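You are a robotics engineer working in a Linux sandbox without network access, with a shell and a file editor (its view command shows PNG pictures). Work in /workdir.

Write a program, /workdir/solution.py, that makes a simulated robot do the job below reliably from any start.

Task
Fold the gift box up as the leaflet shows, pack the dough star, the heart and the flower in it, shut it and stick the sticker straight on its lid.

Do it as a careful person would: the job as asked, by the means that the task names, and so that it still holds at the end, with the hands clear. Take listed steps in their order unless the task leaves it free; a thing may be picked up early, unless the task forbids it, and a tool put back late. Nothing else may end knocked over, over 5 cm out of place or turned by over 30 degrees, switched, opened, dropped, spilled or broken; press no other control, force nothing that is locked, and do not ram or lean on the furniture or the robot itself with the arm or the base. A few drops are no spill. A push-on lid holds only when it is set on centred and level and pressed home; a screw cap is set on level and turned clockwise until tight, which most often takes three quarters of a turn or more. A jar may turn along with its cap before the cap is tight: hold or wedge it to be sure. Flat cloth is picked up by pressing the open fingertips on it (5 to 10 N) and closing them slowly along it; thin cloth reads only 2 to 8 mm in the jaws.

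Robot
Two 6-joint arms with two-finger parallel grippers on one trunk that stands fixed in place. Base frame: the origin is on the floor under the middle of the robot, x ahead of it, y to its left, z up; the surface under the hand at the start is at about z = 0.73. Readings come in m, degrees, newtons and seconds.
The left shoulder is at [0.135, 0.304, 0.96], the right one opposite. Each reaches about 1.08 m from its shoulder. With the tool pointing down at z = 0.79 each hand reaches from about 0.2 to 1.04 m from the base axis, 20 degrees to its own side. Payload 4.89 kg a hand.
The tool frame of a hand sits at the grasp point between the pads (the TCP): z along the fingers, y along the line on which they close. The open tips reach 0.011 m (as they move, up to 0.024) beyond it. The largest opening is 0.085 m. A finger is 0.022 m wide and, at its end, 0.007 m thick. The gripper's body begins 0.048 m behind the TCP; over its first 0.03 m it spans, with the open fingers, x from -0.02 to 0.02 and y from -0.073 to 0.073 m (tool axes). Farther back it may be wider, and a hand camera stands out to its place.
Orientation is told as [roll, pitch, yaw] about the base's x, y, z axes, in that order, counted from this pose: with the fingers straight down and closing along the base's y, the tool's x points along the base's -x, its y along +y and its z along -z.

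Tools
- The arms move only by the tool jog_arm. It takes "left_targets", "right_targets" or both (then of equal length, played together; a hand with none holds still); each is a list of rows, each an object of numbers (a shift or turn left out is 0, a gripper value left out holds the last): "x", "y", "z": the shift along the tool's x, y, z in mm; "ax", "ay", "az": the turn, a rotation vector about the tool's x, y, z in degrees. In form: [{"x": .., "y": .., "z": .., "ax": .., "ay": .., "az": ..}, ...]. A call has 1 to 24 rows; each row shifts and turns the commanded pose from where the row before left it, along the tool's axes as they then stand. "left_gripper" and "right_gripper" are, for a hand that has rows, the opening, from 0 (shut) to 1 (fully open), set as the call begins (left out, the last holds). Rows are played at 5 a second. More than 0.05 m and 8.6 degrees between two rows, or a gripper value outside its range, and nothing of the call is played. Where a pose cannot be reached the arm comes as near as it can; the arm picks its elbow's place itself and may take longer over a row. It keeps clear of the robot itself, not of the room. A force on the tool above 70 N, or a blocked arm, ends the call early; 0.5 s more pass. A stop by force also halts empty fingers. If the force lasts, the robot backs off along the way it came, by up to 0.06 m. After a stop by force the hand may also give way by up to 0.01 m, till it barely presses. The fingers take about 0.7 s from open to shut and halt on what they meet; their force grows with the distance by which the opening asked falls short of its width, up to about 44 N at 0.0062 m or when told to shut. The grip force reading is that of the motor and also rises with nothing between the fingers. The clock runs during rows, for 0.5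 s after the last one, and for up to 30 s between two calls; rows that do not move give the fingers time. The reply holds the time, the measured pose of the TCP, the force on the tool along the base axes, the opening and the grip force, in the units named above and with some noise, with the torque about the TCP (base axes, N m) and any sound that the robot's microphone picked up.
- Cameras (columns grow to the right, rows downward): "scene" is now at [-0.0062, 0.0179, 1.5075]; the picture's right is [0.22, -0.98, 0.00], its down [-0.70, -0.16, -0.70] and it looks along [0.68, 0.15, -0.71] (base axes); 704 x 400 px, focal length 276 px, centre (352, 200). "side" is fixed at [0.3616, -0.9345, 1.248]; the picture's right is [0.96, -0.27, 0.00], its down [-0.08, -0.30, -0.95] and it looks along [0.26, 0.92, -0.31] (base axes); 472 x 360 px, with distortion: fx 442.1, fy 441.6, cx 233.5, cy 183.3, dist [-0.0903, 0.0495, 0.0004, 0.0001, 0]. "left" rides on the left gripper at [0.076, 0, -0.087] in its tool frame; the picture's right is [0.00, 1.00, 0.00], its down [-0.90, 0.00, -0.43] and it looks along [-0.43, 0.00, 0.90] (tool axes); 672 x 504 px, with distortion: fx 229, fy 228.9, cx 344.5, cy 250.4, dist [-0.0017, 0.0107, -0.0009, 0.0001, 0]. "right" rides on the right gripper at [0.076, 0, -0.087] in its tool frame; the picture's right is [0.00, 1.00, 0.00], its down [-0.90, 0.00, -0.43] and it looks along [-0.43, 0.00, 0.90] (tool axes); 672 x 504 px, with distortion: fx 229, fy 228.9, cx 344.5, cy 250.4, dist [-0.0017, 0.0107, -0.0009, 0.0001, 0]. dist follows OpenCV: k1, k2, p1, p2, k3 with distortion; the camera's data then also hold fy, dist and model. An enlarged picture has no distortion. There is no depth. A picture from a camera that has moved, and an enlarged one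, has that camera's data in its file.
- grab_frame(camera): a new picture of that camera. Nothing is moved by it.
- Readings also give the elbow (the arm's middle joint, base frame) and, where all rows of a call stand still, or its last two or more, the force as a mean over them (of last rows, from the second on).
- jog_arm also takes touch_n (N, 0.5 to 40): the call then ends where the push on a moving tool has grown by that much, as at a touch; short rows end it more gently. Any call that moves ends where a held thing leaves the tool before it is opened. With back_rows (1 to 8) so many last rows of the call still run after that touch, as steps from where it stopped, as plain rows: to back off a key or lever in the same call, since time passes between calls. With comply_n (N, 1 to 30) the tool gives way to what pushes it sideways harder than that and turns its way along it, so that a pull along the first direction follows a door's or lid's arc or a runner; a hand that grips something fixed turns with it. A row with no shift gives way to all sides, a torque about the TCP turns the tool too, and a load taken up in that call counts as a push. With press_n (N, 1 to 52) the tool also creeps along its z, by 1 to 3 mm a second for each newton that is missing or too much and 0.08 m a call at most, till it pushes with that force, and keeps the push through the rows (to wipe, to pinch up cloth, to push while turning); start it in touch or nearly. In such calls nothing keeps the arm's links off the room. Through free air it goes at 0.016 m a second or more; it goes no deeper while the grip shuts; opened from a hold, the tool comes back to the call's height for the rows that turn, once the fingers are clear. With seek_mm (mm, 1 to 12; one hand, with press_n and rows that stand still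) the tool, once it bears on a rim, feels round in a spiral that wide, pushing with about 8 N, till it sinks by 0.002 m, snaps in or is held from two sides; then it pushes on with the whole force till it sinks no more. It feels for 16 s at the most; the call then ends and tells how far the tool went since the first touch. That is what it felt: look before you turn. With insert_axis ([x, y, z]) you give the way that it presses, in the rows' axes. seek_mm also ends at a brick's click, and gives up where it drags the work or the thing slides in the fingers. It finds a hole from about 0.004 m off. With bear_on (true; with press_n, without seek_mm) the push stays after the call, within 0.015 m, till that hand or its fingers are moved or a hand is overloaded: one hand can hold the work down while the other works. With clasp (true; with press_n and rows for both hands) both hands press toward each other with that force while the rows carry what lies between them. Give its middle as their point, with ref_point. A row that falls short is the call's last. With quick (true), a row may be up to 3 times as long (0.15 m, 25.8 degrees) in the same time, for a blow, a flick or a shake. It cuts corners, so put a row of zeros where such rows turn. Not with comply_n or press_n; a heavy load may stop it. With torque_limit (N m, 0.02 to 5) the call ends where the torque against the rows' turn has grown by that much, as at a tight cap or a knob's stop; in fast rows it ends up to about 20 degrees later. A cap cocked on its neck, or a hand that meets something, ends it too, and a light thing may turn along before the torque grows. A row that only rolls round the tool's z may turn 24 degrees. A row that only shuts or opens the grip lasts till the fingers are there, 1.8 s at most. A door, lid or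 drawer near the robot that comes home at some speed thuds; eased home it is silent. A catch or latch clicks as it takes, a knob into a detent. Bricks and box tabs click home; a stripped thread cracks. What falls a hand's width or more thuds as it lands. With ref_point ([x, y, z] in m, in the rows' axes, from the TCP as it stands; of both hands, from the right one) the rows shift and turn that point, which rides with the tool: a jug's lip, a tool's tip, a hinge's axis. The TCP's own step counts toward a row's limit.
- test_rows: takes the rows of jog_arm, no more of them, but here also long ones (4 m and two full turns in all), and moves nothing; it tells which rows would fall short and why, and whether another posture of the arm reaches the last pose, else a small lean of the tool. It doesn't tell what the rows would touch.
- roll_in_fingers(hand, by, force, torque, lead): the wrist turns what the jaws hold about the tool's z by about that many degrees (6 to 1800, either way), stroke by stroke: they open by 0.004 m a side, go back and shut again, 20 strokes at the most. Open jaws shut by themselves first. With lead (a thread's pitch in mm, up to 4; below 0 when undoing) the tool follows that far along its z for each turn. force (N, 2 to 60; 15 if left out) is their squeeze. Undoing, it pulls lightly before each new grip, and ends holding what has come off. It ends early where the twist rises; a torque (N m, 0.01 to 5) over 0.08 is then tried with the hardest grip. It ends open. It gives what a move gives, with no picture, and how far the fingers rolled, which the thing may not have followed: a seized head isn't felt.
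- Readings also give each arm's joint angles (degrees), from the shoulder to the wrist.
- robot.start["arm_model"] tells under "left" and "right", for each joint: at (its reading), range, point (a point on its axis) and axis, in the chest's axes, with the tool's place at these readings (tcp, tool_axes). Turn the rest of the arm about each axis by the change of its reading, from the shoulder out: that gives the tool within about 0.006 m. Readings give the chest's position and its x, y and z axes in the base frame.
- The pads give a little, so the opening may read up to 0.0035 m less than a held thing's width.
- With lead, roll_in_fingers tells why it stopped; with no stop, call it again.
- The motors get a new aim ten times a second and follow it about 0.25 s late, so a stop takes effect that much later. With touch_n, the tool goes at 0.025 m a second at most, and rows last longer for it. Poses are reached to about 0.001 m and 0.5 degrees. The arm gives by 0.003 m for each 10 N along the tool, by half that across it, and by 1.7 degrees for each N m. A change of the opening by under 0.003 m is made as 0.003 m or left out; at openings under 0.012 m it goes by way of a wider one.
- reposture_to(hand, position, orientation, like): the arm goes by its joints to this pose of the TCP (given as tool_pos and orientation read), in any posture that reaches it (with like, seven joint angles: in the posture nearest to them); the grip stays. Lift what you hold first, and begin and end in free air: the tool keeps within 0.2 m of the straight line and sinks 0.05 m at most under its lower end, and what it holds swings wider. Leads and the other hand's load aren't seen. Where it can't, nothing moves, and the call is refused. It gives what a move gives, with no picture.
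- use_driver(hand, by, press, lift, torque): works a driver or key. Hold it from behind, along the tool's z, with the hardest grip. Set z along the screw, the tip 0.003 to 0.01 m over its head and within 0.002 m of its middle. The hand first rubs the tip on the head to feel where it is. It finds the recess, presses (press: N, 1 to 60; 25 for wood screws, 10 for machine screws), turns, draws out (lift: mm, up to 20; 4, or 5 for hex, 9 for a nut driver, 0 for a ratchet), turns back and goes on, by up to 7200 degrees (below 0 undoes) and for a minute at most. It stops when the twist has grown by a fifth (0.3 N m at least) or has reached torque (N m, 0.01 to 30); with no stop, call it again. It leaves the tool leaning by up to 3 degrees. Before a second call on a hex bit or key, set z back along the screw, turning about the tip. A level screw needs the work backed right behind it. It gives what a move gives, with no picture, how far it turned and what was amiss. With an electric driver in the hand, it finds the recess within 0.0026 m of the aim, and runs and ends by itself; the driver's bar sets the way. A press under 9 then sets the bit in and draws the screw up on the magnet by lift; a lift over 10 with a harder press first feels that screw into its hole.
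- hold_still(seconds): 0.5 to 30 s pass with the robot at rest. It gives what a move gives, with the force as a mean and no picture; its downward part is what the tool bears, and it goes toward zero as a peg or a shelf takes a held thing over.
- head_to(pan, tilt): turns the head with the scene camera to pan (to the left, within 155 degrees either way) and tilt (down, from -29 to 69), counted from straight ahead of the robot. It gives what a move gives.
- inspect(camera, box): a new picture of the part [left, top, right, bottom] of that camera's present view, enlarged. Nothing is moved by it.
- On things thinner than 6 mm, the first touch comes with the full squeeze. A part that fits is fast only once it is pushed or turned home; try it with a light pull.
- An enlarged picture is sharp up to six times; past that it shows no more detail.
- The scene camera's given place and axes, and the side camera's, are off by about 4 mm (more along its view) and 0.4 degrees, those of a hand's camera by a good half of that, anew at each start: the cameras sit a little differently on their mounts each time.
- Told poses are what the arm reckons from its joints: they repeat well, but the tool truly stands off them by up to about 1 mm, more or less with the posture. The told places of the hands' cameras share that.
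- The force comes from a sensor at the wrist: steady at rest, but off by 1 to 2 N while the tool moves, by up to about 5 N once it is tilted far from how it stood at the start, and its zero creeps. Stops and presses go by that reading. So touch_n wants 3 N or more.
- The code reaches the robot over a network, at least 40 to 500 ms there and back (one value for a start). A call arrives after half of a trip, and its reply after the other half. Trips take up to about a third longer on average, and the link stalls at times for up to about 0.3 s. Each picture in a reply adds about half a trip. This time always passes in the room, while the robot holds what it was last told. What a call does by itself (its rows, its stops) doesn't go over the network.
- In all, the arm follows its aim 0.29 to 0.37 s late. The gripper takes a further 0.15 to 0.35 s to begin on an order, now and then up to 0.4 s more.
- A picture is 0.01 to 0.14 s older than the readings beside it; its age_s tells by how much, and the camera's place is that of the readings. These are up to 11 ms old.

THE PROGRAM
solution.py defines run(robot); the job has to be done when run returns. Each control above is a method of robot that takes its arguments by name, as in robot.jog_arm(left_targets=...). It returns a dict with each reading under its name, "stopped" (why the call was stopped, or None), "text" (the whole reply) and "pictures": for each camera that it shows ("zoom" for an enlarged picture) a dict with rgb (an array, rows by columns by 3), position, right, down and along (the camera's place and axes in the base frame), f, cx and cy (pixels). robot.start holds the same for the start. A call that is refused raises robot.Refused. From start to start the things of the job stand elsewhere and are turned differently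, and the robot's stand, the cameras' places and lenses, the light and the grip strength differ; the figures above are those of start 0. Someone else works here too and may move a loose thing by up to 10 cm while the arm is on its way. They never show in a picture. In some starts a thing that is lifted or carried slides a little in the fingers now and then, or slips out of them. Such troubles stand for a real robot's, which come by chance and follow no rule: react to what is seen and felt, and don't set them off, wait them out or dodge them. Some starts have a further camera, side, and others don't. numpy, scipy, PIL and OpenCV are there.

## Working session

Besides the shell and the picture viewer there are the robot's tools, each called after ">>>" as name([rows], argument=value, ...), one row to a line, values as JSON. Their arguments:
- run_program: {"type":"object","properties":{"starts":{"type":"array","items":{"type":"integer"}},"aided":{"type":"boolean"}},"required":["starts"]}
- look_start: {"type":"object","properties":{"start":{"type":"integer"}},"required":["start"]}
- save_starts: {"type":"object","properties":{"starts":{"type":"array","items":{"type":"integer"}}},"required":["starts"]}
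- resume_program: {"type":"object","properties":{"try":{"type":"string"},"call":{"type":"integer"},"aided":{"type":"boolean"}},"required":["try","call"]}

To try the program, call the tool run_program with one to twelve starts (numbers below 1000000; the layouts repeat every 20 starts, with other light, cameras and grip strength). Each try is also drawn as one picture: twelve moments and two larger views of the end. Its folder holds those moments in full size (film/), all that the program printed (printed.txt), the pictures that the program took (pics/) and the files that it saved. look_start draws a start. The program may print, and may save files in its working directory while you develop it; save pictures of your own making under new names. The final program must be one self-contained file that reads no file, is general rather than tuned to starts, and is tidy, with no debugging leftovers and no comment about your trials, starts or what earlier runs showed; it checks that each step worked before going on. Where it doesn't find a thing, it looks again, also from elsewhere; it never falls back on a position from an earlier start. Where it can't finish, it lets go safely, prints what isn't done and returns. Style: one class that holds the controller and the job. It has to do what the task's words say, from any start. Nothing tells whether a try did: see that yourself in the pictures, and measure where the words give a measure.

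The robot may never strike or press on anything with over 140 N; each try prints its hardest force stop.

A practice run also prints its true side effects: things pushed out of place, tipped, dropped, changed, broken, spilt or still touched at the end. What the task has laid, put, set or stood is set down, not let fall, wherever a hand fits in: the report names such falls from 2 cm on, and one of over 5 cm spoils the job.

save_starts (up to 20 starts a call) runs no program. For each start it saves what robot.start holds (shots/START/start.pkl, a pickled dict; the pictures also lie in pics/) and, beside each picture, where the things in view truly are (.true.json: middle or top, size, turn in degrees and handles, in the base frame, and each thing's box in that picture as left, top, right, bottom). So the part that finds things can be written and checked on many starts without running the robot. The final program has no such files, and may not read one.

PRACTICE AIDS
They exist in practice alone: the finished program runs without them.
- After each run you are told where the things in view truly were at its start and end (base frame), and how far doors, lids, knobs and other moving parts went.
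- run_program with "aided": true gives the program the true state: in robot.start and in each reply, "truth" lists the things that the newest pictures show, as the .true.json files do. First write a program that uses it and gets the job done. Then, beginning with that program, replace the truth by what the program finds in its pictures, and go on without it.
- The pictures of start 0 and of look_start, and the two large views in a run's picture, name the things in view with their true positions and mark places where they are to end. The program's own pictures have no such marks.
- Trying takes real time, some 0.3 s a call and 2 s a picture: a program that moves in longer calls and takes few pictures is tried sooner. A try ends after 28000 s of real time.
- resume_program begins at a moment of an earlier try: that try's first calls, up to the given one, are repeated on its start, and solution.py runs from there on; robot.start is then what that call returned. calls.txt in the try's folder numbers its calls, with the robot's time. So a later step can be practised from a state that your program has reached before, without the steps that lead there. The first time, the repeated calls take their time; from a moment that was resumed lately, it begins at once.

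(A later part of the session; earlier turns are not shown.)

View /workdir/shots/0/pics/000_right.png

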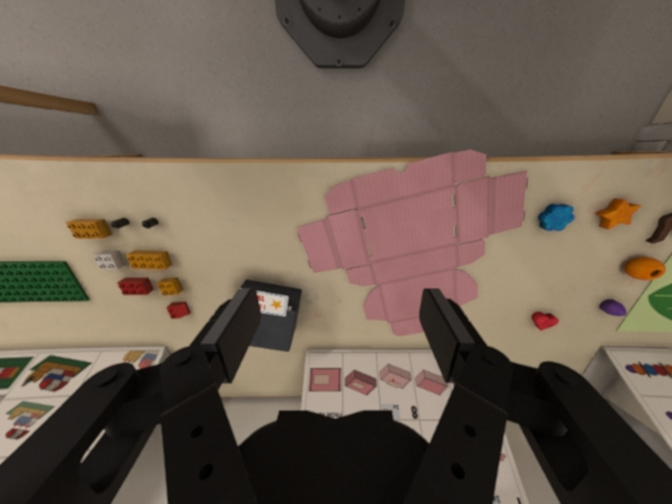

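```bash
cd /workdir; mkdir -p my; cat > my/mont.py <<'E'
import pickle, numpy as np, cv2, json
for cam in ['scene','right','left']:
    ims=[]
    for s in range(20):
        d=pickle.load(open(f'shots/{s}/start.pkl','rb'))
        im=d['pictures'][cam]['rgb'][:,:,::-1].copy()
        im=cv2.resize(im,None,fx=0.6,fy=0.6,interpolation=cv2.INTER_AREA)
        cv2.putText(im,str(s),(5,20),0,0.7,(0,255,255),2)
        ims.append(im)
    M=np.vstack([np.hstack(ims[i*4:i*4+4]) for i in range(5)])
    cv2.imwrite(f'my/m_{cam}.png',M)
for s in range(20):
    d=pickle.load(open(f'shots/{s}/start.pkl','rb'))
    T={}
    for c in d['pictures']:
        for e in json.load(open(f'shots/{s}/pics/000_{c}.true.json'))['things']:
            T[e['name']]=e
    print(s,list(d['pictures']),d['left_tool_pos'],d['right_tool_pos'],d['head pan, tilt'],d['chest position'])
    for n in ['gift box','gift box inside','dough star','heart','flower','sticker']:
        e=T.get(n)
        if e: print('   ',n,e.get('centre',e.get('top')),e['size'],e['yaw'])
    print('    ',[n for n in T if n not in ['gift box','gift box inside','dough star','heart','flower','sticker']])
E
python3 my/mont.py
```

```text
0 ['scene', 'right', 'left', 'side'] [0.5597, 0.5819, 1.0518] [0.5604, 0.0129, 1.0506] [12.6, 45.5] [0.0001, -0.0001, 0.96]
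    gift box [0.629, 0.135, 0.731] [0.176, 0.113, 0.003] -76.0
    gift box inside [0.633, 0.136, 0.733] [0.132, 0.086] -76.0
    dough star [0.602, 0.493, 0.739] [0.054, 0.051, 0.018] 108.0
    heart [0.852, 0.459, 0.739] [0.05, 0.041, 0.018] 79.0
    flower [0.61, 0.393, 0.739] [0.052, 0.047, 0.018] -91.0
    sticker [0.746, -0.132, 0.805] [0.084, 0.046, 0.0] -103.0
     ['gift box right front ear', 'leg piece', 'dough bead', 'gift box right outer wall', 'gift box front wall', 'gift box right wall top', 'gift box right inner wall', 'gift box right back ear']
1 ['scene', 'right', 'left', 'side'] [0.6287, 0.3507, 1.0012] [0.6941, -0.2543, 1.006] [-0.4, 48.4] [0.0, -0.0001, 0.9598]
    gift box [0.571, -0.043, 0.731] [0.176, 0.113, 0.003] -105.0
    gift box inside [0.575, -0.044, 0.733] [0.132, 0.086] -105.0
    dough star [0.54, 0.266, 0.739] [0.054, 0.051, 0.018] -55.0
    heart [0.85, 0.325, 0.739] [0.05, 0.041, 0.018] -35.0
    flower [0.636, 0.213, 0.739] [0.052, 0.047, 0.018] -166.0
    sticker [0.703, -0.315, 0.805] [0.084, 0.046, 0.0] -117.0
     ['sticker feeder', 'dough bead', 'gift box right lid wing', 'leg piece', 'gift box right back ear', 'tail knob', 'gift box lid', 'gift box right inner wall', 'gift box right wall top']
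2 ['scene', 'right', 'left', 'side'] [0.5073, 0.4733, 1.0189] [0.5562, -0.0699, 1.0288] [7.1, 45.4] [-0.0, 0.0, 0.9599]
    gift box [0.819, 0.128, 0.731] [0.176, 0.113, 0.003] 118.0
    gift box inside [0.816, 0.126, 0.733] [0.132, 0.086] 118.0
    dough star [0.622, 0.478, 0.739] [0.054, 0.051, 0.018] -169.0
    heart [0.855, 0.464, 0.739] [0.05, 0.041, 0.018] 146.0
    flower [0.675, 0.385, 0.739] [0.052, 0.047, 0.018] -168.0
    sticker [0.822, -0.215, 0.805] [0.084, 0.046, 0.0] -61.0
     ['gift box tuck flap', 'gift box left lid wing', 'gift box lid', 'leg piece', 'gift box right lid wing', 'gift box back wall', 'dough bead', 'gift box left back ear', 'black round brick']
3 ['scene', 'right', 'left', 'side'] [0.5199, 0.396, 1.0744] [0.5508, -0.1039, 1.0533] [2.5, 45.5] [-0.0002, -0.0, 0.96]
    gift box [0.649, 0.024, 0.731] [0.176, 0.113, 0.003] -80.0
    gift box inside [0.653, 0.024, 0.733] [0.132, 0.086] -80.0
    dough star [0.665, 0.351, 0.739] [0.054, 0.051, 0.018] -47.0
    heart [0.76, 0.276, 0.739] [0.05, 0.041, 0.018] -90.0
    flower [0.918, 0.359, 0.739] [0.052, 0.047, 0.018] -170.0
    sticker [0.847, -0.273, 0.805] [0.084, 0.046, 0.0] -109.0
     ['gift box right front ear', 'gift box front wall', 'gift box right outer wall', 'gift box right wall top', 'gift box right inner wall', 'leg piece', 'gift box right back ear', 'dough bead', 'gift box left front ear', 'gift box back wall']
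4 ['scene', 'right', 'left', 'side'] [0.5833, 0.5544, 1.0211] [0.6406, -0.087, 1.0064] [6.3, 50.1] [-0.0, 0.0001, 0.9599]
    gift box [0.559, 0.153, 0.731] [0.176, 0.113, 0.003] -125.0
    gift box inside [0.562, 0.151, 0.733] [0.132, 0.086] -125.0
    dough star [0.643, 0.407, 0.739] [0.054, 0.051, 0.018] -177.0
    heart [0.771, 0.218, 0.739] [0.05, 0.041, 0.018] -115.0
    flower [0.498, 0.378, 0.739] [0.052, 0.047, 0.018] -39.0
    sticker [0.662, -0.3, 0.805] [0.084, 0.046, 0.0] -98.0
     ['dough bead', 'gift box right lid wing', 'leg piece', 'gift box right back ear', 'tail knob', 'gift box lid', 'gift box tuck flap', 'gift box back wall']
5 ['scene', 'right', 'left', 'side'] [0.6359, 0.4188, 1.0478] [0.6347, -0.1411, 1.044] [11.7, 52.9] [-0.0001, -0.0001, 0.9598]
    gift box [0.457, 0.064, 0.731] [0.176, 0.113, 0.003] -92.0
    gift box inside [0.461, 0.064, 0.733] [0.132, 0.086] -92.0
    dough star [0.463, 0.375, 0.739] [0.054, 0.051, 0.018] -78.0
    heart [0.582, 0.286, 0.739] [0.05, 0.041, 0.018] 91.0
    flower [0.731, 0.275, 0.739] [0.052, 0.047, 0.018] -64.0
    sticker [0.618, -0.226, 0.805] [0.084, 0.046, 0.0] -92.0
     ['sticker feeder', 'tail knob', 'dough bead', 'gift box right lid wing', 'gift box right back ear', 'leg piece', 'gift box right inner wall', 'gift box right wall top', 'gift box lid', 'gift box right outer wall']
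6 ['scene', 'right', 'left', 'side'] [0.6002, 0.3693, 0.9867] [0.5445, -0.1325, 0.9839] [7.3, 44.8] [0.0, -0.0001, 0.9601]
    gift box [0.647, 0.108, 0.731] [0.176, 0.113, 0.003] -88.0
    gift box inside [0.651, 0.108, 0.733] [0.132, 0.086] -88.0
    dough star [0.707, 0.415, 0.739] [0.054, 0.051, 0.018] -74.0
    heart [0.941, 0.302, 0.739] [0.05, 0.041, 0.018] 13.0
    flower [0.788, 0.349, 0.739] [0.052, 0.047, 0.018] 74.0
    sticker [0.783, -0.228, 0.805] [0.084, 0.046, 0.0] -83.0
     ['gift box left inner wall', 'gift box right inner wall', 'gift box left wall top', 'gift box right front ear', 'gift box right wall top', 'gift box left outer wall', 'gift box right outer wall', 'gift box left front ear', 'leg piece', 'gift box left back ear']
7 ['scene', 'right', 'left', 'side'] [0.587, 0.3452, 0.9939] [0.6151, -0.1132, 1.0507] [1.0, 44.8] [0.0, 0.0, 0.9602]
    gift box [0.681, 0.041, 0.731] [0.176, 0.113, 0.003] -98.0
    gift box inside [0.685, 0.04, 0.733] [0.132, 0.086] -98.0
    dough star [0.819, 0.344, 0.739] [0.054, 0.051, 0.018] -135.0
    heart [0.912, 0.335, 0.739] [0.05, 0.041, 0.018] 67.0
    flower [0.868, 0.193, 0.739] [0.052, 0.047, 0.018] 107.0
    sticker [0.702, -0.306, 0.805] [0.084, 0.046, 0.0] -99.0
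     ['gift box left inner wall', 'leg piece', 'gift box left front ear', 'gift box right wall top', 'gift box right inner wall', 'gift box right outer wall', 'gift box right front ear', 'gift box left wall top', 'dough bead', 'gift box left outer wall']
8 ['scene', 'right', 'left', 'side'] [0.5634, 0.3747, 1.0158] [0.5579, -0.0521, 1.0222] [8.5, 44.2] [0.0001, 0.0002, 0.96]
    gift box [0.66, 0.138, 0.731] [0.176, 0.113, 0.003] -84.0
    gift box inside [0.664, 0.138, 0.733] [0.132, 0.086] -84.0
    dough star [0.779, 0.422, 0.739] [0.054, 0.051, 0.018] 88.0
    heart [0.886, 0.406, 0.739] [0.05, 0.041, 0.018] 38.0
    flower [0.688, 0.409, 0.739] [0.052, 0.047, 0.018] -17.0
    sticker [0.718, -0.195, 0.805] [0.084, 0.046, 0.0] -127.0
     ['gift box right front ear', 'gift box left inner wall', 'gift box left wall top', 'gift box right inner wall', 'gift box left front ear', 'gift box right wall top', 'gift box right outer wall', 'gift box left outer wall', 'leg piece', 'gift box front wall']
9 ['scene', 'right', 'left', 'side'] [0.5782, 0.4942, 0.9726] [0.5579, -0.0514, 0.9881] [2.6, 50.0] [-0.0002, 0.0, 0.9602]
    gift box [0.541, 0.111, 0.731] [0.176, 0.113, 0.003] -95.0
    gift box inside [0.545, 0.111, 0.733] [0.132, 0.086] -95.0
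    dough star [0.575, 0.398, 0.739] [0.054, 0.051, 0.018] 99.0
    heart [0.864, 0.377, 0.739] [0.05, 0.041, 0.018] -70.0
    flower [0.674, 0.341, 0.739] [0.052, 0.047, 0.018] 119.0
    sticker [0.706, -0.189, 0.805] [0.084, 0.046, 0.0] -124.0
     ['dough bead', 'leg piece', 'gift box right wall top', 'gift box right inner wall', 'gift box right outer wall', 'gift box right back ear', 'gift box right front ear', 'tail knob', 'gift box right lid wing']
10 ['scene', 'right', 'left', 'side'] [0.6778, 0.4202, 1.0257] [0.5854, -0.1306, 0.9768] [-0.1, 47.0] [-0.0001, 0.0001, 0.96]
    gift box [0.664, 0.054, 0.731] [0.176, 0.113, 0.003] -107.0
    gift box inside [0.668, 0.053, 0.733] [0.132, 0.086] -107.0
    dough star [0.834, 0.434, 0.739] [0.054, 0.051, 0.018] 124.0
    heart [0.78, 0.271, 0.739] [0.05, 0.041, 0.018] 62.0
    flower [0.92, 0.309, 0.739] [0.052, 0.047, 0.018] -65.0
    sticker [0.738, -0.282, 0.805] [0.084, 0.046, 0.0] -83.0
     ['gift box right inner wall', 'gift box right wall top', 'gift box right outer wall', 'gift box right front ear', 'gift box right back ear', 'dough bead', 'leg piece', 'gift box front wall', 'gift box right lid wing', 'gift box back wall']
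11 ['scene', 'right', 'left', 'side'] [0.5928, 0.4322, 0.9689] [0.5545, -0.0845, 1.0579] [-6.0, 56.7] [0.0001, 0.0002, 0.9599]
    gift box [0.529, 0.006, 0.731] [0.176, 0.113, 0.003] -147.0
    gift box inside [0.531, 0.003, 0.733] [0.132, 0.086] -147.0
    dough star [0.695, 0.384, 0.739] [0.054, 0.051, 0.018] -159.0
    heart [0.437, 0.209, 0.739] [0.05, 0.041, 0.018] -143.0
    flower [0.577, 0.302, 0.739] [0.052, 0.047, 0.018] 152.0
    sticker [0.535, -0.294, 0.805] [0.084, 0.046, 0.0] -125.0
     ['dough bead', 'tail knob', 'leg piece', 'gift box back wall', 'gift box lid', 'gift box right back ear', 'gift box right lid wing', 'gift box right outer wall', 'gift box left back ear']
12 ['scene', 'right', 'left', 'side'] [0.6217, 0.2993, 1.049] [0.5618, -0.2819, 1.0079] [-5.2, 48.3] [-0.0001, -0.0001, 0.9599]
    gift box [0.632, -0.092, 0.731] [0.176, 0.113, 0.003] 54.0
    gift box inside [0.628, -0.09, 0.733] [0.132, 0.086] 54.0
    dough star [0.821, 0.26, 0.739] [0.054, 0.051, 0.018] 106.0
    heart [0.667, 0.266, 0.739] [0.05, 0.041, 0.018] -159.0
    flower [0.598, 0.192, 0.739] [0.052, 0.047, 0.018] 103.0
    sticker [0.622, -0.387, 0.805] [0.084, 0.046, 0.0] -59.0
     ['sticker feeder', 'gift box left inner wall', 'gift box left wall top', 'gift box left front ear', 'gift box left outer wall', 'gift box left back ear', 'dough bead', 'black round brick', 'gift box front wall', 'leg piece']
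13 ['scene', 'right', 'left', 'side'] [0.6972, 0.379, 0.9837] [0.5454, -0.2381, 1.0491] [-2.7, 50.8] [0.0001, -0.0, 0.9602]
    gift box [0.565, -0.099, 0.731] [0.176, 0.113, 0.003] -106.0
    gift box inside [0.569, -0.1, 0.733] [0.132, 0.086] -106.0
    dough star [0.662, 0.181, 0.739] [0.054, 0.051, 0.018] -171.0
    heart [0.55, 0.272, 0.739] [0.05, 0.041, 0.018] -91.0
    flower [0.553, 0.192, 0.739] [0.052, 0.047, 0.018] -111.0
    sticker [0.635, -0.337, 0.805] [0.084, 0.046, 0.0] -91.0
     ['tail knob', 'dough bead', 'leg piece', 'gift box right wall top', 'gift box right outer wall', 'gift box right inner wall', 'gift box right back ear', 'gift box right front ear', 'sticker feeder']
14 ['scene', 'right', 'left', 'side'] [0.5742, 0.3495, 0.977] [0.7305, -0.2921, 0.9713] [-2.9, 46.4] [-0.0, -0.0002, 0.9599]
    gift box [0.688, -0.015, 0.731] [0.176, 0.113, 0.003] -92.0
    gift box inside [0.692, -0.015, 0.733] [0.132, 0.086] -92.0
    dough star [0.801, 0.213, 0.739] [0.054, 0.051, 0.018] 176.0
    heart [0.675, 0.267, 0.739] [0.05, 0.041, 0.018] 140.0
    flower [0.889, 0.312, 0.739] [0.052, 0.047, 0.018] 153.0
    sticker [0.717, -0.3, 0.805] [0.084, 0.046, 0.0] -119.0
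     ['sticker feeder', 'gift box right inner wall', 'gift box right wall top', 'leg piece', 'gift box right outer wall', 'gift box right back ear', 'dough bead', 'black round brick', 'yellow two-by-two brick', 'gift box right front ear']
15 ['scene', 'right', 'left', 'side'] [0.532, 0.1775, 0.9768] [0.6172, -0.231, 1.0331] [-3.1, 50.4] [0.0, 0.0001, 0.9601]
    gift box [0.546, -0.073, 0.731] [0.176, 0.113, 0.003] -102.0
    gift box inside [0.55, -0.074, 0.733] [0.132, 0.086] -102.0
    dough star [0.506, 0.218, 0.739] [0.054, 0.051, 0.018] 126.0
    heart [0.676, 0.302, 0.739] [0.05, 0.041, 0.018] -121.0
    flower [0.743, 0.191, 0.739] [0.052, 0.047, 0.018] 114.0
    sticker [0.715, -0.419, 0.805] [0.084, 0.046, 0.0] -56.0
     ['gift box left inner wall', 'gift box left wall top', 'gift box left front ear', 'gift box left outer wall', 'gift box right back ear', 'gift box right lid wing', 'gift box left back ear', 'dough bead', 'gift box right wall top', 'gift box right outer wall']
16 ['scene', 'right', 'left', 'side'] [0.4643, 0.4254, 1.0057] [0.5598, -0.0192, 1.0335] [4.3, 50.6] [0.0, -0.0001, 0.9599]
    gift box [0.548, 0.106, 0.731] [0.176, 0.113, 0.003] -82.0
    gift box inside [0.552, 0.107, 0.733] [0.132, 0.086] -82.0
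    dough star [0.717, 0.358, 0.739] [0.054, 0.051, 0.018] -128.0
    heart [0.627, 0.384, 0.739] [0.05, 0.041, 0.018] -128.0
    flower [0.82, 0.382, 0.739] [0.052, 0.047, 0.018] 48.0
    sticker [0.706, -0.134, 0.805] [0.084, 0.046, 0.0] -77.0
     ['gift box right outer wall', 'gift box right wall top', 'gift box right inner wall', 'gift box right front ear', 'gift box left inner wall', 'gift box right back ear', 'leg piece', 'gift box left wall top', 'gift box front wall', 'gift box back wall']
17 ['scene', 'right', 'left', 'side'] [0.6292, 0.4434, 1.0325] [0.6545, -0.1822, 0.9985] [-0.9, 49.7] [0.0001, 0.0001, 0.96]
    gift box [0.585, 0.07, 0.731] [0.176, 0.113, 0.003] -99.0
    gift box inside [0.589, 0.07, 0.733] [0.132, 0.086] -99.0
    dough star [0.654, 0.348, 0.739] [0.054, 0.051, 0.018] 0.0
    heart [0.786, 0.366, 0.739] [0.05, 0.041, 0.018] -122.0
    flower [0.787, 0.215, 0.739] [0.052, 0.047, 0.018] -129.0
    sticker [0.6, -0.253, 0.805] [0.084, 0.046, 0.0] -117.0
     ['sticker feeder', 'dough bead', 'gift box right inner wall', 'gift box right back ear', 'gift box right wall top', 'leg piece', 'gift box right lid wing', 'gift box right outer wall', 'tail knob']
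18 ['scene', 'right', 'left', 'side'] [0.5262, 0.2841, 1.0726] [0.5464, -0.1252, 1.0698] [-3.0, 51.5] [-0.0001, 0.0002, 0.9598]
    gift box [0.564, -0.02, 0.731] [0.176, 0.113, 0.003] -100.0
    gift box inside [0.568, -0.021, 0.733] [0.132, 0.086] -100.0
    dough star [0.755, 0.278, 0.739] [0.054, 0.051, 0.018] -167.0
    heart [0.556, 0.33, 0.739] [0.05, 0.041, 0.018] -95.0
    flower [0.606, 0.251, 0.739] [0.052, 0.047, 0.018] 112.0
    sticker [0.55, -0.313, 0.805] [0.084, 0.046, 0.0] -83.0
     ['gift box right outer wall', 'gift box right wall top', 'gift box right inner wall', 'gift box right back ear', 'gift box right front ear', 'sticker feeder', 'gift box back wall', 'gift box front wall', 'dough bead', 'gift box left inner wall']
19 ['scene', 'right', 'left', 'side'] [0.4825, 0.5015, 1.0528] [0.553, -0.0918, 1.0273] [11.6, 48.9] [-0.0002, 0.0, 0.96]
    gift box [0.538, 0.127, 0.731] [0.176, 0.113, 0.003] -77.0
    gift box inside [0.541, 0.128, 0.733] [0.132, 0.086] -77.0
    dough star [0.777, 0.362, 0.739] [0.054, 0.051, 0.018] 173.0
    heart [0.81, 0.448, 0.739] [0.05, 0.041, 0.018] -100.0
    flower [0.568, 0.417, 0.739] [0.052, 0.047, 0.018] -94.0
    sticker [0.629, -0.215, 0.805] [0.084, 0.046, 0.0] -57.0
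     ['gift box right inner wall', 'sticker feeder', 'gift box right wall top', 'gift box right outer wall', 'gift box right front ear', 'leg piece', 'dough bead', 'gift box right back ear', 'gift box front wall']
```

View /workdir/my/m_right.png

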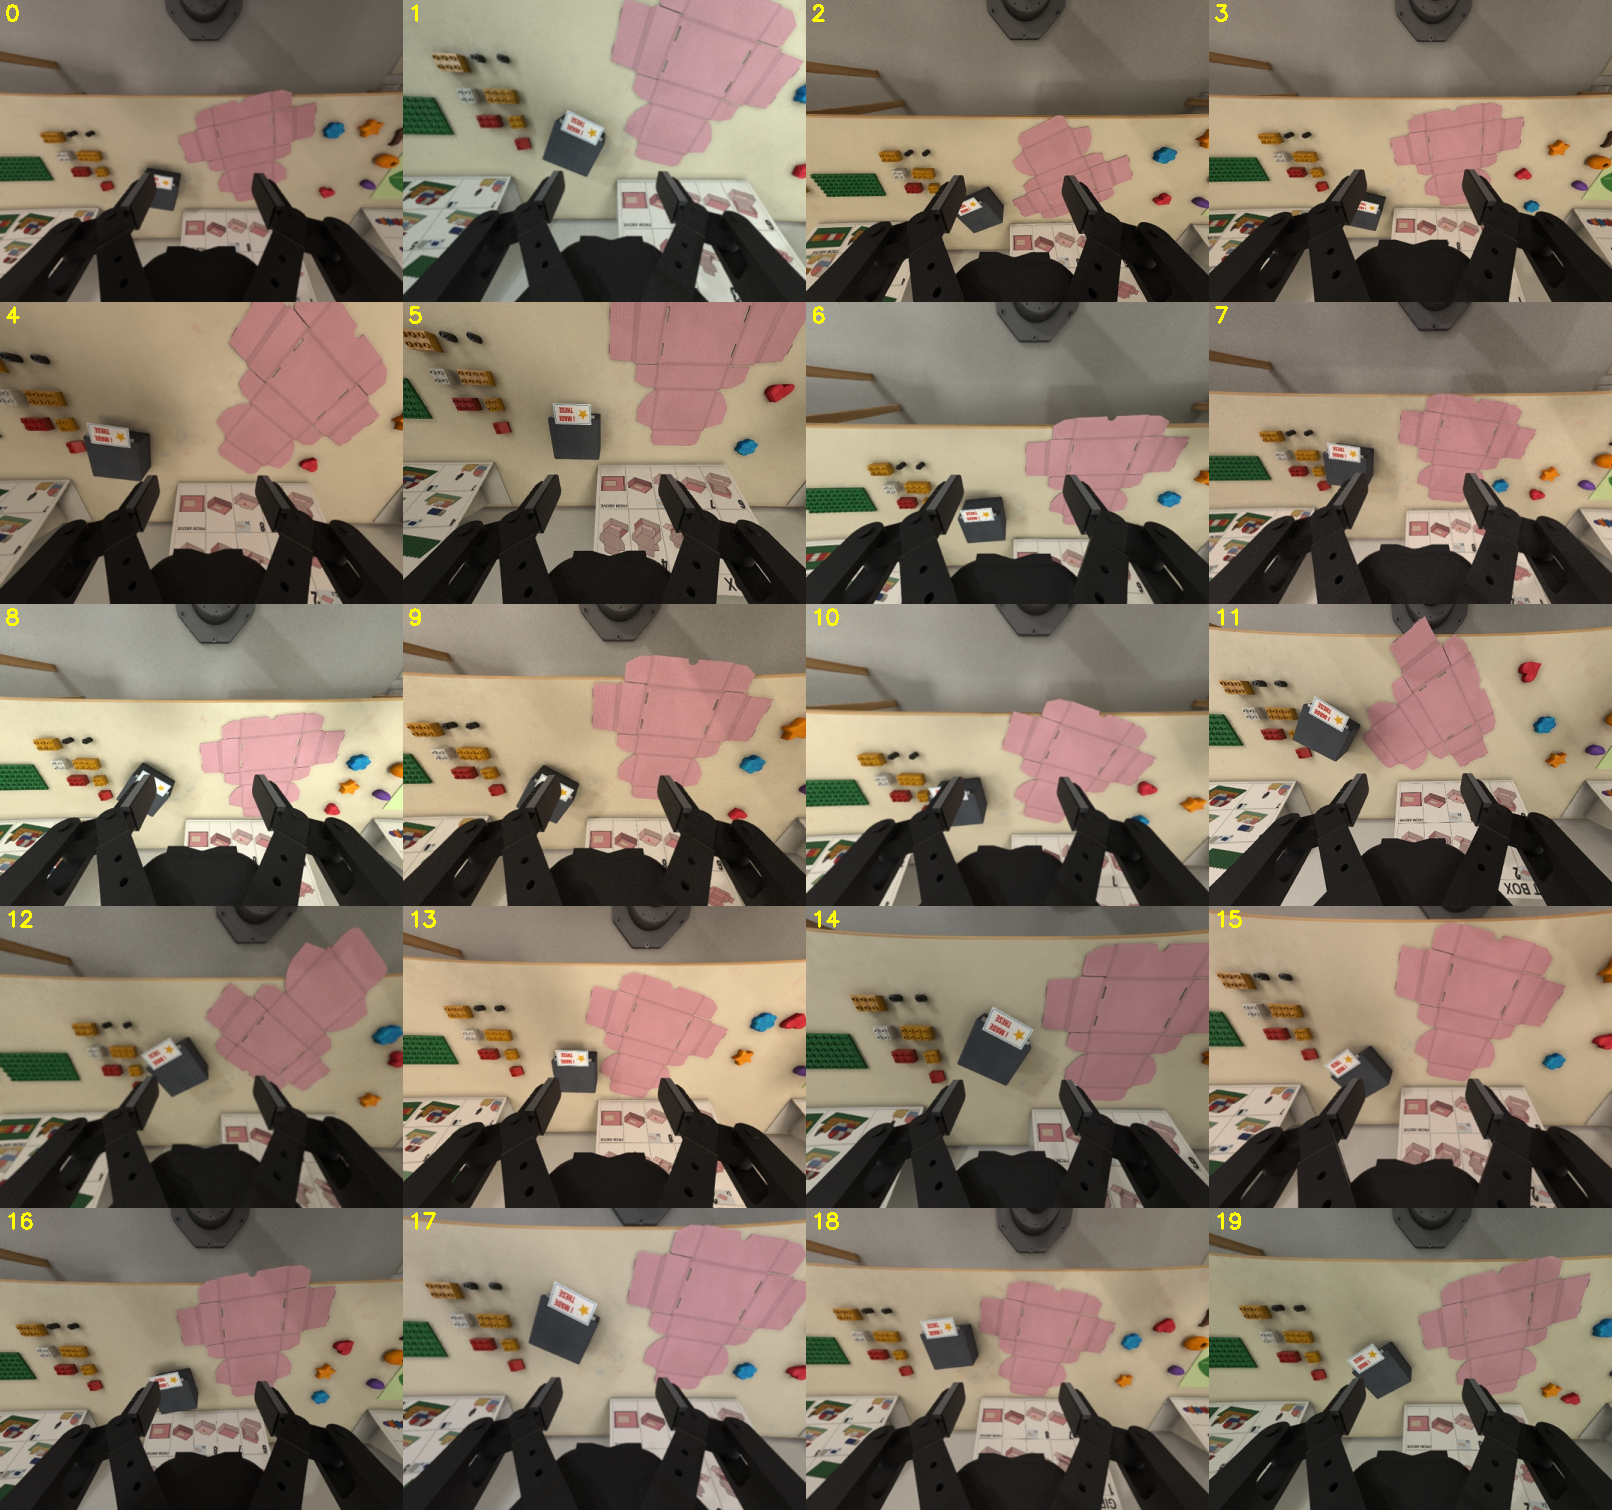

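View /workdir/my/m_scene.png

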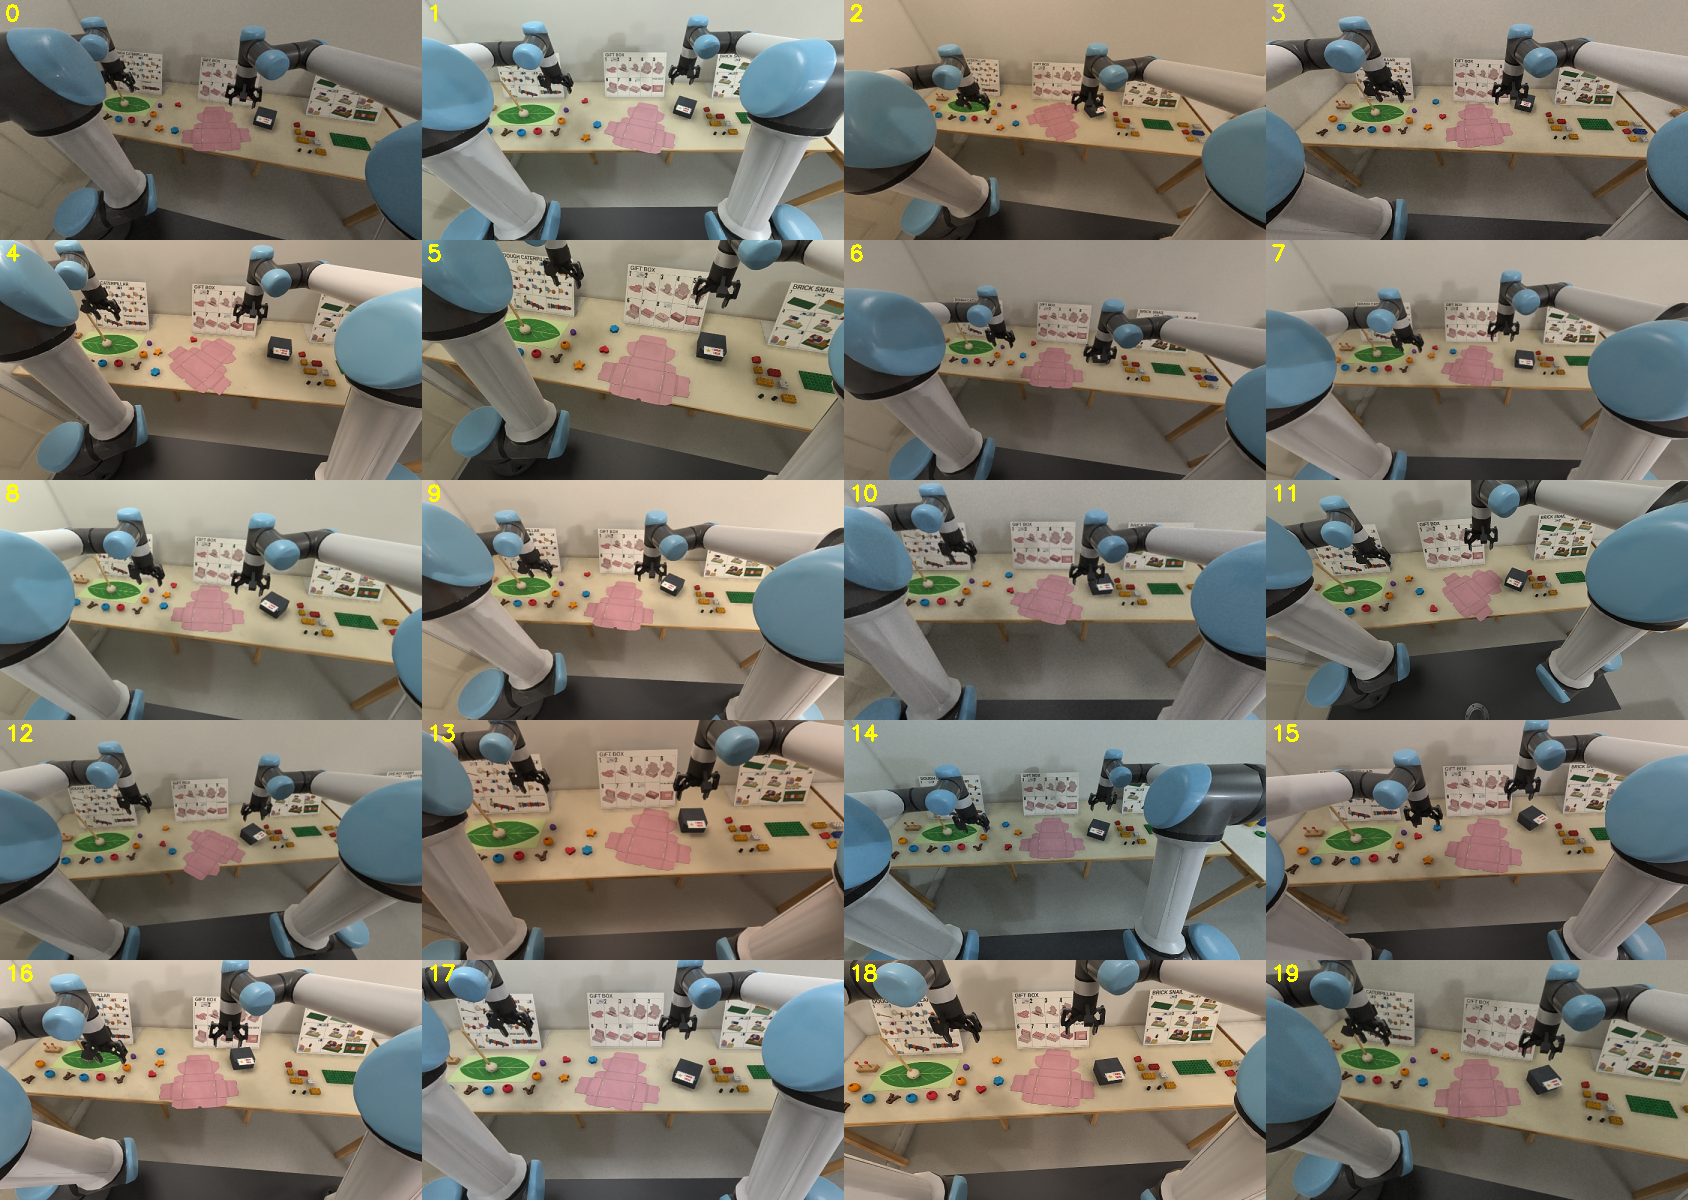

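```bash
cd /workdir; cat > solution.py <<'E'
import numpy as np, cv2
from scipy.spatial.transform import Rotation as Rot
R0=np.diag([-1.,1,-1])
def pose(r,h):
    return np.array(r[h+'_tool_pos']), Rot.from_euler('xyz',r[h+'_orientation'],degrees=True).as_matrix()@R0
def rows(p,R,p2,R2):
    rv=Rot.from_matrix(R.T@R2).as_rotvec()
    n=int(max(1,np.ceil(np.linalg.norm(p2-p)/0.045),np.ceil(np.degrees(np.linalg.norm(rv))/8)))
    out=[];Rc=R
    for i in range(n):
        d=Rc.T@(p2-p)/n*1000; a=np.degrees(rv)/n
        out.append(dict(x=d[0],y=d[1],z=d[2],ax=a[0],ay=a[1],az=a[2]))
        Rc=Rc@Rot.from_rotvec(rv/n).as_matrix()
    return out
def run(robot):
    r=robot.start
    p,R=pose(r,'right')
    R2=Rot.from_euler('xyz',[0,-35,0],degrees=True).as_matrix()@R0
    r=robot.jog_arm(right_targets=rows(p,R,np.array([0.68,0.1,0.86]),R2),right_gripper=1)
    print(r['text']); print(r['pictures'].keys())
    r=robot.grab_frame(camera='right'); print(r['text'])
    p,R=pose(robot.hold_still(seconds=0.5),'right')
    R2=Rot.from_euler('xyz',[0,-45,0],degrees=True).as_matrix()@R0
    r=robot.jog_arm(right_targets=rows(p,R,np.array([0.76,0.09,0.85]),R2),right_gripper=1)
    r=robot.grab_frame(camera='right')
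    for b in ([180,0,510,250],[180,0,350,130],[340,0,510,130],[180,110,350,240],[340,110,510,240]):
        r=robot.inspect(camera='right',box=b); print(r['text'], r['pictures']['zoom']['rgb'].shape)
E
```

```text
(no output)
```

>>> run_program(starts=[0])

```text
start 0: the program ran to its end; ended at 9 s after 10 calls; force stops 0; side effects: none; picture: runs/002_start0/film.png
truly, at the start (base frame, m): gift box middle [0.629, 0.135, 0.731], turned -76.0 degrees; dough star middle [0.602, 0.493, 0.739], turned 108.0 degrees; gift box inside top [0.633, 0.136, 0.733], turned -76.0 degrees; heart middle [0.852, 0.459, 0.739], turned 79.0 degrees; flower middle [0.61, 0.393, 0.739], turned -91.0 degrees; sticker middle [0.746, -0.132, 0.805], turned -103.0 degrees; gift box right front ear middle [0.575, 0.009, 0.731], turned to -0.0 degrees (shut 90.0, open 0.0); leg piece middle [0.629, 0.599, 0.735], turned 25.0 degrees; dough bead middle [0.63, 0.7, 0.748], turned 90.0 degrees; gift box right outer wall middle [0.657, 0.023, 0.731], turned to -0.0 degrees (shut 90.0, open 0.0); gift box front wall middle [0.548, 0.115, 0.731], turned to 0.0 degrees (shut 90.0, open 0.0); gift box right wall top middle [0.665, -0.007, 0.731], turned to 0.0 degrees (shut 90.0, open 0.0); dough bead middle [0.71, 0.585, 0.748], turned 90.0 degrees; gift box right inner wall middle [0.672, -0.037, 0.731], turned to 0.0 degrees (shut 90.0, open 0.0); gift box right back ear middle [0.736, 0.049, 0.731], turned to 0.0 degrees (shut 90.0, open 0.0); dough bead middle [0.62, 0.79, 0.748], turned 90.0 degrees
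truly, at the end (base frame, m): gift box middle [0.629, 0.135, 0.731], turned -76.0 degrees; dough star middle [0.602, 0.493, 0.739], turned 108.0 degrees; gift box inside top [0.633, 0.136, 0.733], turned -76.0 degrees; heart middle [0.852, 0.459, 0.739], turned 79.0 degrees; flower middle [0.61, 0.393, 0.739], turned -91.0 degrees; sticker middle [0.746, -0.132, 0.805], turned -103.0 degrees; gift box right back ear middle [0.736, 0.049, 0.731], turned to 0.0 degrees (shut 90.0, open 0.0); gift box right lid wing middle [0.815, 0.082, 0.731], turned to 0.0 degrees (shut 90.0, open 0.0); gift box back wall middle [0.711, 0.156, 0.731], turned to -0.0 degrees (shut 90.0, open 0.0); gift box lid middle [0.79, 0.176, 0.731], turned to -0.0 degrees (shut 90.0, open 0.0); gift box right outer wall middle [0.657, 0.023, 0.731], turned to -0.0 degrees (shut 90.0, open 0.0); gift box right wall top middle [0.665, -0.007, 0.731], turned to 0.0 degrees (shut 90.0, open 0.0); gift box tuck flap middle [0.867, 0.195, 0.731], turned to -0.0 degrees (shut 90.0, open 0.0); gift box right inner wall middle [0.672, -0.037, 0.731], turned to 0.0 degrees (shut 90.0, open 0.0); gift box left lid wing middle [0.768, 0.27, 0.731], turned to 0.0 degrees (shut 90.0, open 0.0); gift box left back ear middle [0.682, 0.262, 0.731], turned to 0.0 degrees (shut 90.0, open 0.0)
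truly, parts that move: gift box right front ear turns from 90 (shut) to 0 (open) degrees: -0 at the start, -0 to -0 on the way, -0 at the end; gift box right outer wall turns from 90 (shut) to 0 (open) degrees: -0 at the start, -0 to -0 on the way, -0 at the end; gift box front wall turns from 90 (shut) to 0 (open) degrees: 0 at the start, 0 to 0 on the way, 0 at the end; gift box right wall top turns from 90 (shut) to 0 (open) degrees: 0 at the start, 0 to 0 on the way, 0 at the end; gift box right inner wall turns from 90 (shut) to 0 (open) degrees: 0 at the start, 0 to 0 on the way, 0 at the end; gift box right back ear turns from 90 (shut) to 0 (open) degrees: 0 at the start, 0 to 0 on the way, 0 at the end; gift box back wall turns from 90 (shut) to 0 (open) degrees: -0 at the start, -0 to -0 on the way, -0 at the end; gift box lid turns from 90 (shut) to 0 (open) degrees: -0 at the start, -0 to -0 on the way, -0 at the end
t: 2.1
left_tool_pos: [0.5596, 0.5821, 1.0519]
left_orientation: [0.0, 0.0, 0.0]
left_ft_force: [0.5, 0.0, -0.3]
left_ft_torque: [0.02, 0.08, 0.01]
left_opening: 0.0852
left_gripper_force: 0.2
left_joint angles: [-32.8, 3.6, 0.0, 99.7, 103.3, 90.0, -32.8]
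left_elbow: [0.0859, 0.4278, 1.384]
right_tool_pos: [0.6798, 0.1003, 0.8606]
right_orientation: [0.2, -34.8, -0.1]
right_ft_force: [-0.3, 0.6, 0.0]
right_ft_torque: [-0.09, -0.06, -0.07]
right_opening: 0.0852
right_gripper_force: 0.0
right_joint angles: [36.3, 45.7, 0.0, 83.3, 158.4, 109.7, 31.2]
right_elbow: [0.301, -0.2342, 1.2573]
right joints allow a turn about the tool's z of: [140.0, -200.0]
chest position: [0.0001, -0.0001, 0.96]
chest axes: [[1.0, 0.0, 0.0], [0.0, 1.0, 0.0], [0.0, 0.0, 1.0]]
head pan, tilt: [12.6, 45.5]
dict_keys([])
taken
2.04 times; it has an f, cx and cy of its own (506, 672, 3)
3.98 times; it has an f, cx and cy of its own (506, 672, 3)
3.98 times; it has an f, cx and cy of its own (506, 672, 3)
3.89 times; it has an f, cx and cy of its own (506, 672, 3)
3.89 times; it has an f, cx and cy of its own (506, 672, 3)
```

```bash
cd /workdir; ls -R runs/002_start0; cat runs/002_start0/calls.txt
```

```text
runs/002_start0:
calls.txt
film
film.png
pics
printed.txt
solution.py

runs/002_start0/film:
00_0s.png
01_0s.png
02_0s.png
03_6s.png
04_6s.png
05_6s.png
06_6s.png
07_6s.png
08_6s.png
09_9s.png
10_9s.png
11_9s.png

runs/002_start0/pics:
000_left.json
000_left.png
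000_right.json
000_right.png
000_scene.json
000_scene.png
000_side.json
000_side.png
002_right.json
002_right.png
006_right.json
006_right.png
007_zoom.json
007_zoom.png
008_zoom.json
008_zoom.png
009_zoom.json
009_zoom.png
010_zoom.json
010_zoom.png
011_zoom.json
011_zoom.png
1 2.1 s jog_arm
2 2.5 s grab_frame
3 4.0 s hold_still
4 5.5 s jog_arm
5 5.9 s grab_frame
6 6.5 s inspect
7 7.1 s inspect
8 7.6 s inspect
9 8.2 s inspect
10 8.7 s inspect
```

View /workdir/runs/002_start0/pics/006_right.png

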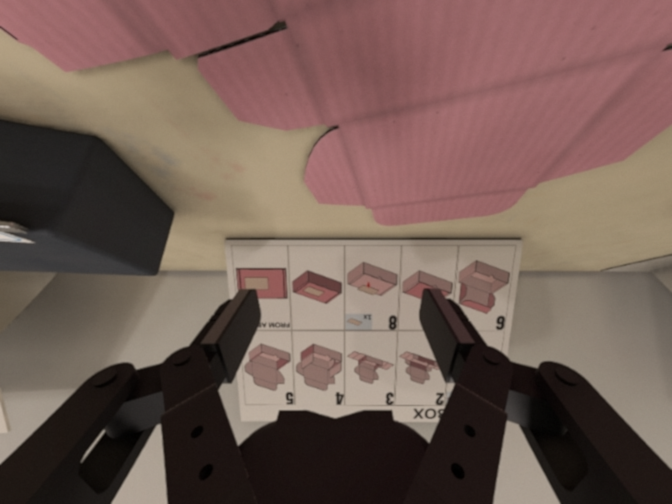

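View /workdir/runs/002_start0/film.png

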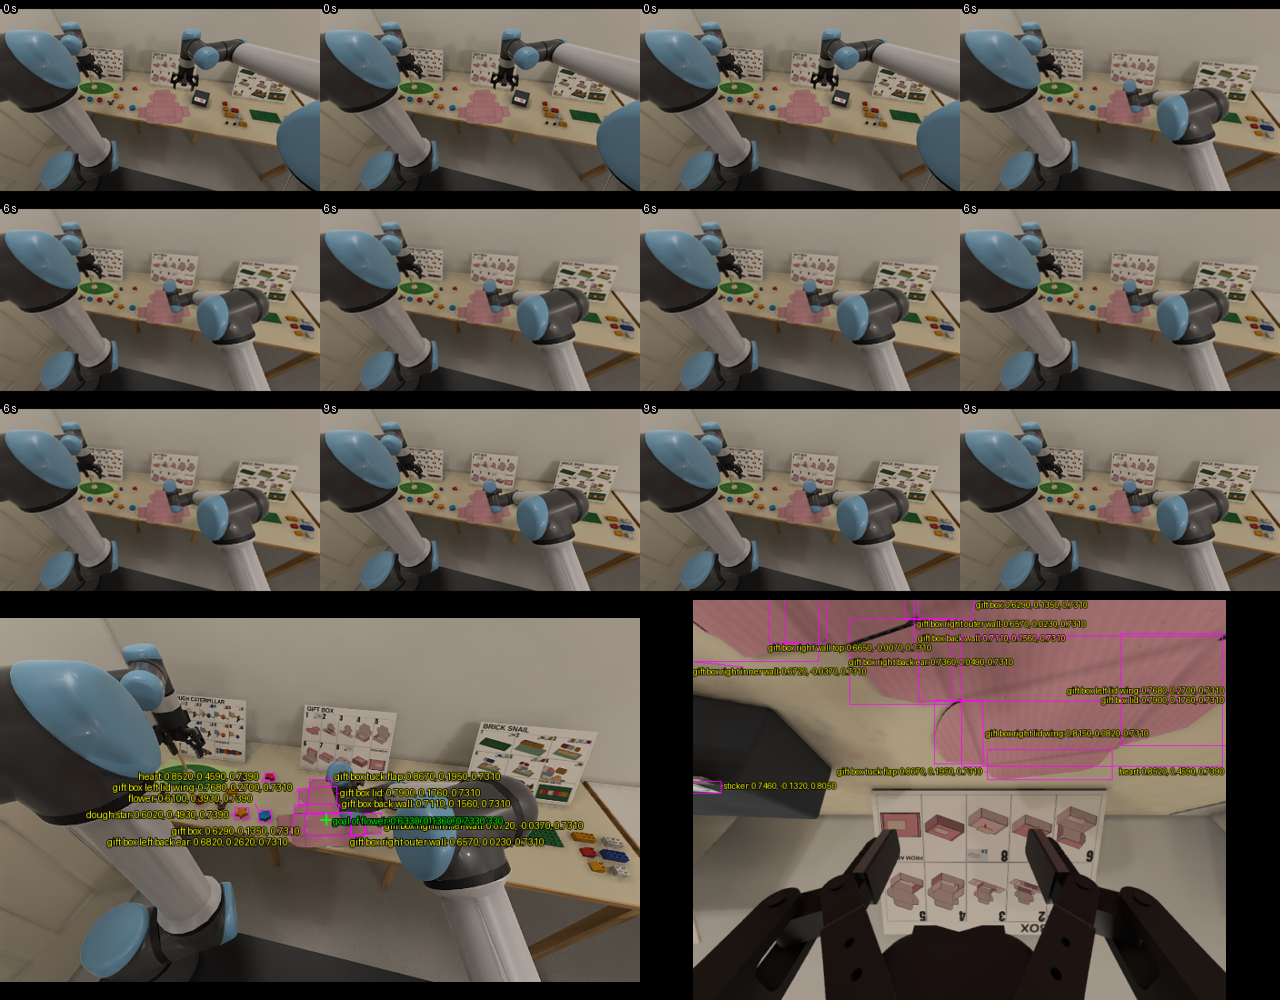

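```bash
cd /workdir; python3 - <<'E'
s=open('solution.py').read()
s=s[:s.index('def run')]+'''
def go(robot,r,h,p2,rpy,g=None):
    p,R=pose(r,h)
    R2=Rot.from_euler('xyz',rpy,degrees=True).as_matrix()@R0
    rr=rows(p,R,np.array(p2),R2)
    for i in range(0,len(rr),24):
        kw={h+'_targets':rr[i:i+24]}
        if g is not None: kw[h+'_gripper']=g
        r=robot.jog_arm(**kw)
    return r
def run(robot):
    r=robot.start
    r=go(robot,r,'right',[0.80,0.07,0.98],[0,-50,0],1)
    p=robot.grab_frame(camera='right')
    for b in ([190,90,520,340],[200,130,360,250],[340,130,500,250],[200,210,360,330],[340,210,500,330]):
        robot.inspect(camera='right',box=b)
    r=go(robot,r,'right',[0.60,-0.132,0.87],[0,-30,0],1)
    robot.grab_frame(camera='right')
    robot.inspect(camera='right',box=[250,150,450,300])
    robot.inspect(camera='side',box=[280,220,370,290])
    r=go(robot,r,'right',[0.55,-0.35,1.0],[0,0,0],1)
    robot.inspect(camera='scene',box=[330,90,440,175])
    robot.inspect(camera='scene',box=[410,170,480,220])
'''
open('solution.py','w').write(s)
E
```

```text
(no output)
```

>>> run_program(starts=[0])

```text
start 0: the program ran to its end; ended at 13 s after 14 calls; force stops 0; side effects: none; picture: runs/003_start0/film.png
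truly, at the start (base frame, m): gift box middle [0.629, 0.135, 0.731], turned -76.0 degrees; dough star middle [0.602, 0.493, 0.739], turned 108.0 degrees; gift box inside top [0.633, 0.136, 0.733], turned -76.0 degrees; heart middle [0.852, 0.459, 0.739], turned 79.0 degrees; flower middle [0.61, 0.393, 0.739], turned -91.0 degrees; sticker middle [0.746, -0.132, 0.805], turned -103.0 degrees; gift box right front ear middle [0.575, 0.009, 0.731], turned to -0.0 degrees (shut 90.0, open 0.0); leg piece middle [0.629, 0.599, 0.735], turned 25.0 degrees; dough bead middle [0.63, 0.7, 0.748], turned 90.0 degrees; gift box right outer wall middle [0.657, 0.023, 0.731], turned to -0.0 degrees (shut 90.0, open 0.0); gift box front wall middle [0.548, 0.115, 0.731], turned to 0.0 degrees (shut 90.0, open 0.0); gift box right wall top middle [0.665, -0.007, 0.731], turned to 0.0 degrees (shut 90.0, open 0.0); dough bead middle [0.71, 0.585, 0.748], turned 90.0 degrees; gift box right inner wall middle [0.672, -0.037, 0.731], turned to 0.0 degrees (shut 90.0, open 0.0); gift box right back ear middle [0.736, 0.049, 0.731], turned to 0.0 degrees (shut 90.0, open 0.0); dough bead middle [0.62, 0.79, 0.748], turned 90.0 degrees
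truly, at the end (base frame, m): gift box middle [0.629, 0.135, 0.731], turned -76.0 degrees; dough star middle [0.602, 0.493, 0.739], turned 108.0 degrees; gift box inside top [0.633, 0.136, 0.733], turned -76.0 degrees; heart middle [0.852, 0.459, 0.739], turned 79.0 degrees; flower middle [0.61, 0.393, 0.739], turned -91.0 degrees; sticker middle [0.746, -0.132, 0.805], turned -103.0 degrees; black round brick middle [0.617, -0.337, 0.742], turned -92.0 degrees; black round brick middle [0.618, -0.389, 0.742], turned 90.0 degrees; yellow two-by-three brick middle [0.629, -0.447, 0.742], turned 90.0 degrees; yellow two-by-four brick middle [0.693, -0.365, 0.742], turned -92.0 degrees; white two-by-two brick middle [0.693, -0.441, 0.742], turned 90.0 degrees; leg piece middle [0.629, 0.599, 0.735], turned 25.0 degrees; yellow two-by-two brick middle [0.755, -0.346, 0.742], turned 94.0 degrees; dough bead middle [0.63, 0.7, 0.748], turned 90.0 degrees; red two-by-three brick middle [0.754, -0.416, 0.742], turned 90.0 degrees; dough bead middle [0.71, 0.585, 0.748], turned 90.0 degrees
truly, parts that move: gift box right front ear turns from 90 (shut) to 0 (open) degrees: -0 at the start, -0 to -0 on the way, -0 at the end; gift box right outer wall turns from 90 (shut) to 0 (open) degrees: -0 at the start, -0 to -0 on the way, -0 at the end; gift box front wall turns from 90 (shut) to 0 (open) degrees: 0 at the start, 0 to 0 on the way, 0 at the end; gift box right wall top turns from 90 (shut) to 0 (open) degrees: 0 at the start, 0 to 0 on the way, 0 at the end; gift box right inner wall turns from 90 (shut) to 0 (open) degrees: 0 at the start, 0 to 0 on the way, 0 at the end; gift box right back ear turns from 90 (shut) to 0 (open) degrees: 0 at the start, 0 to 0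 on the way, 0 at the end; gift box right lid wing turns from 90 (shut) to 0 (open) degrees: 0 at the start, 0 to 0 on the way, 0 at the end; gift box lid turns from 90 (shut) to 0 (open) degrees: -0 at the start, -0 to -0 on the way, -0 at the end
```

```bash
cd /workdir/runs/003_start0/pics; ls *.png; python3 -c "
import cv2,glob,numpy as np
f=sorted(glob.glob('*zoom.png'))
im=[cv2.imread(x) for x in f]; print([i.shape for i in im])
r=lambda i:i[::-1,::-1]
cv2.imwrite('/workdir/my/a.png',np.vstack([np.hstack([r(im[4]),r(im[3])]),np.hstack([r(im[2]),r(im[1])])]))
z=lambda i:cv2.resize(i,(int(i.shape[1]*500/i.shape[0]),500))
a=np.hstack([z(r(im[5])),z(im[6])]); b=np.hstack([z(im[7]),z(im[8])]); w=max(a.shape[1],b.shape[1])
pad=lambda a:np.pad(a,((0,0),(0,w-a.shape[1]),(0,0)))
cv2.imwrite('/workdir/my/b.png',np.vstack([pad(a),pad(b)]))
"
```

```text
000_left.png
000_right.png
000_scene.png
000_side.png
002_right.png
003_zoom.png
004_zoom.png
005_zoom.png
006_zoom.png
007_zoom.png
010_right.png
011_zoom.png
012_zoom.png
015_zoom.png
016_zoom.png
[(506, 672, 3), (506, 672, 3), (506, 672, 3), (506, 672, 3), (506, 672, 3), (506, 672, 3), (357, 472, 3), (400, 704, 3), (400, 704, 3)]
```

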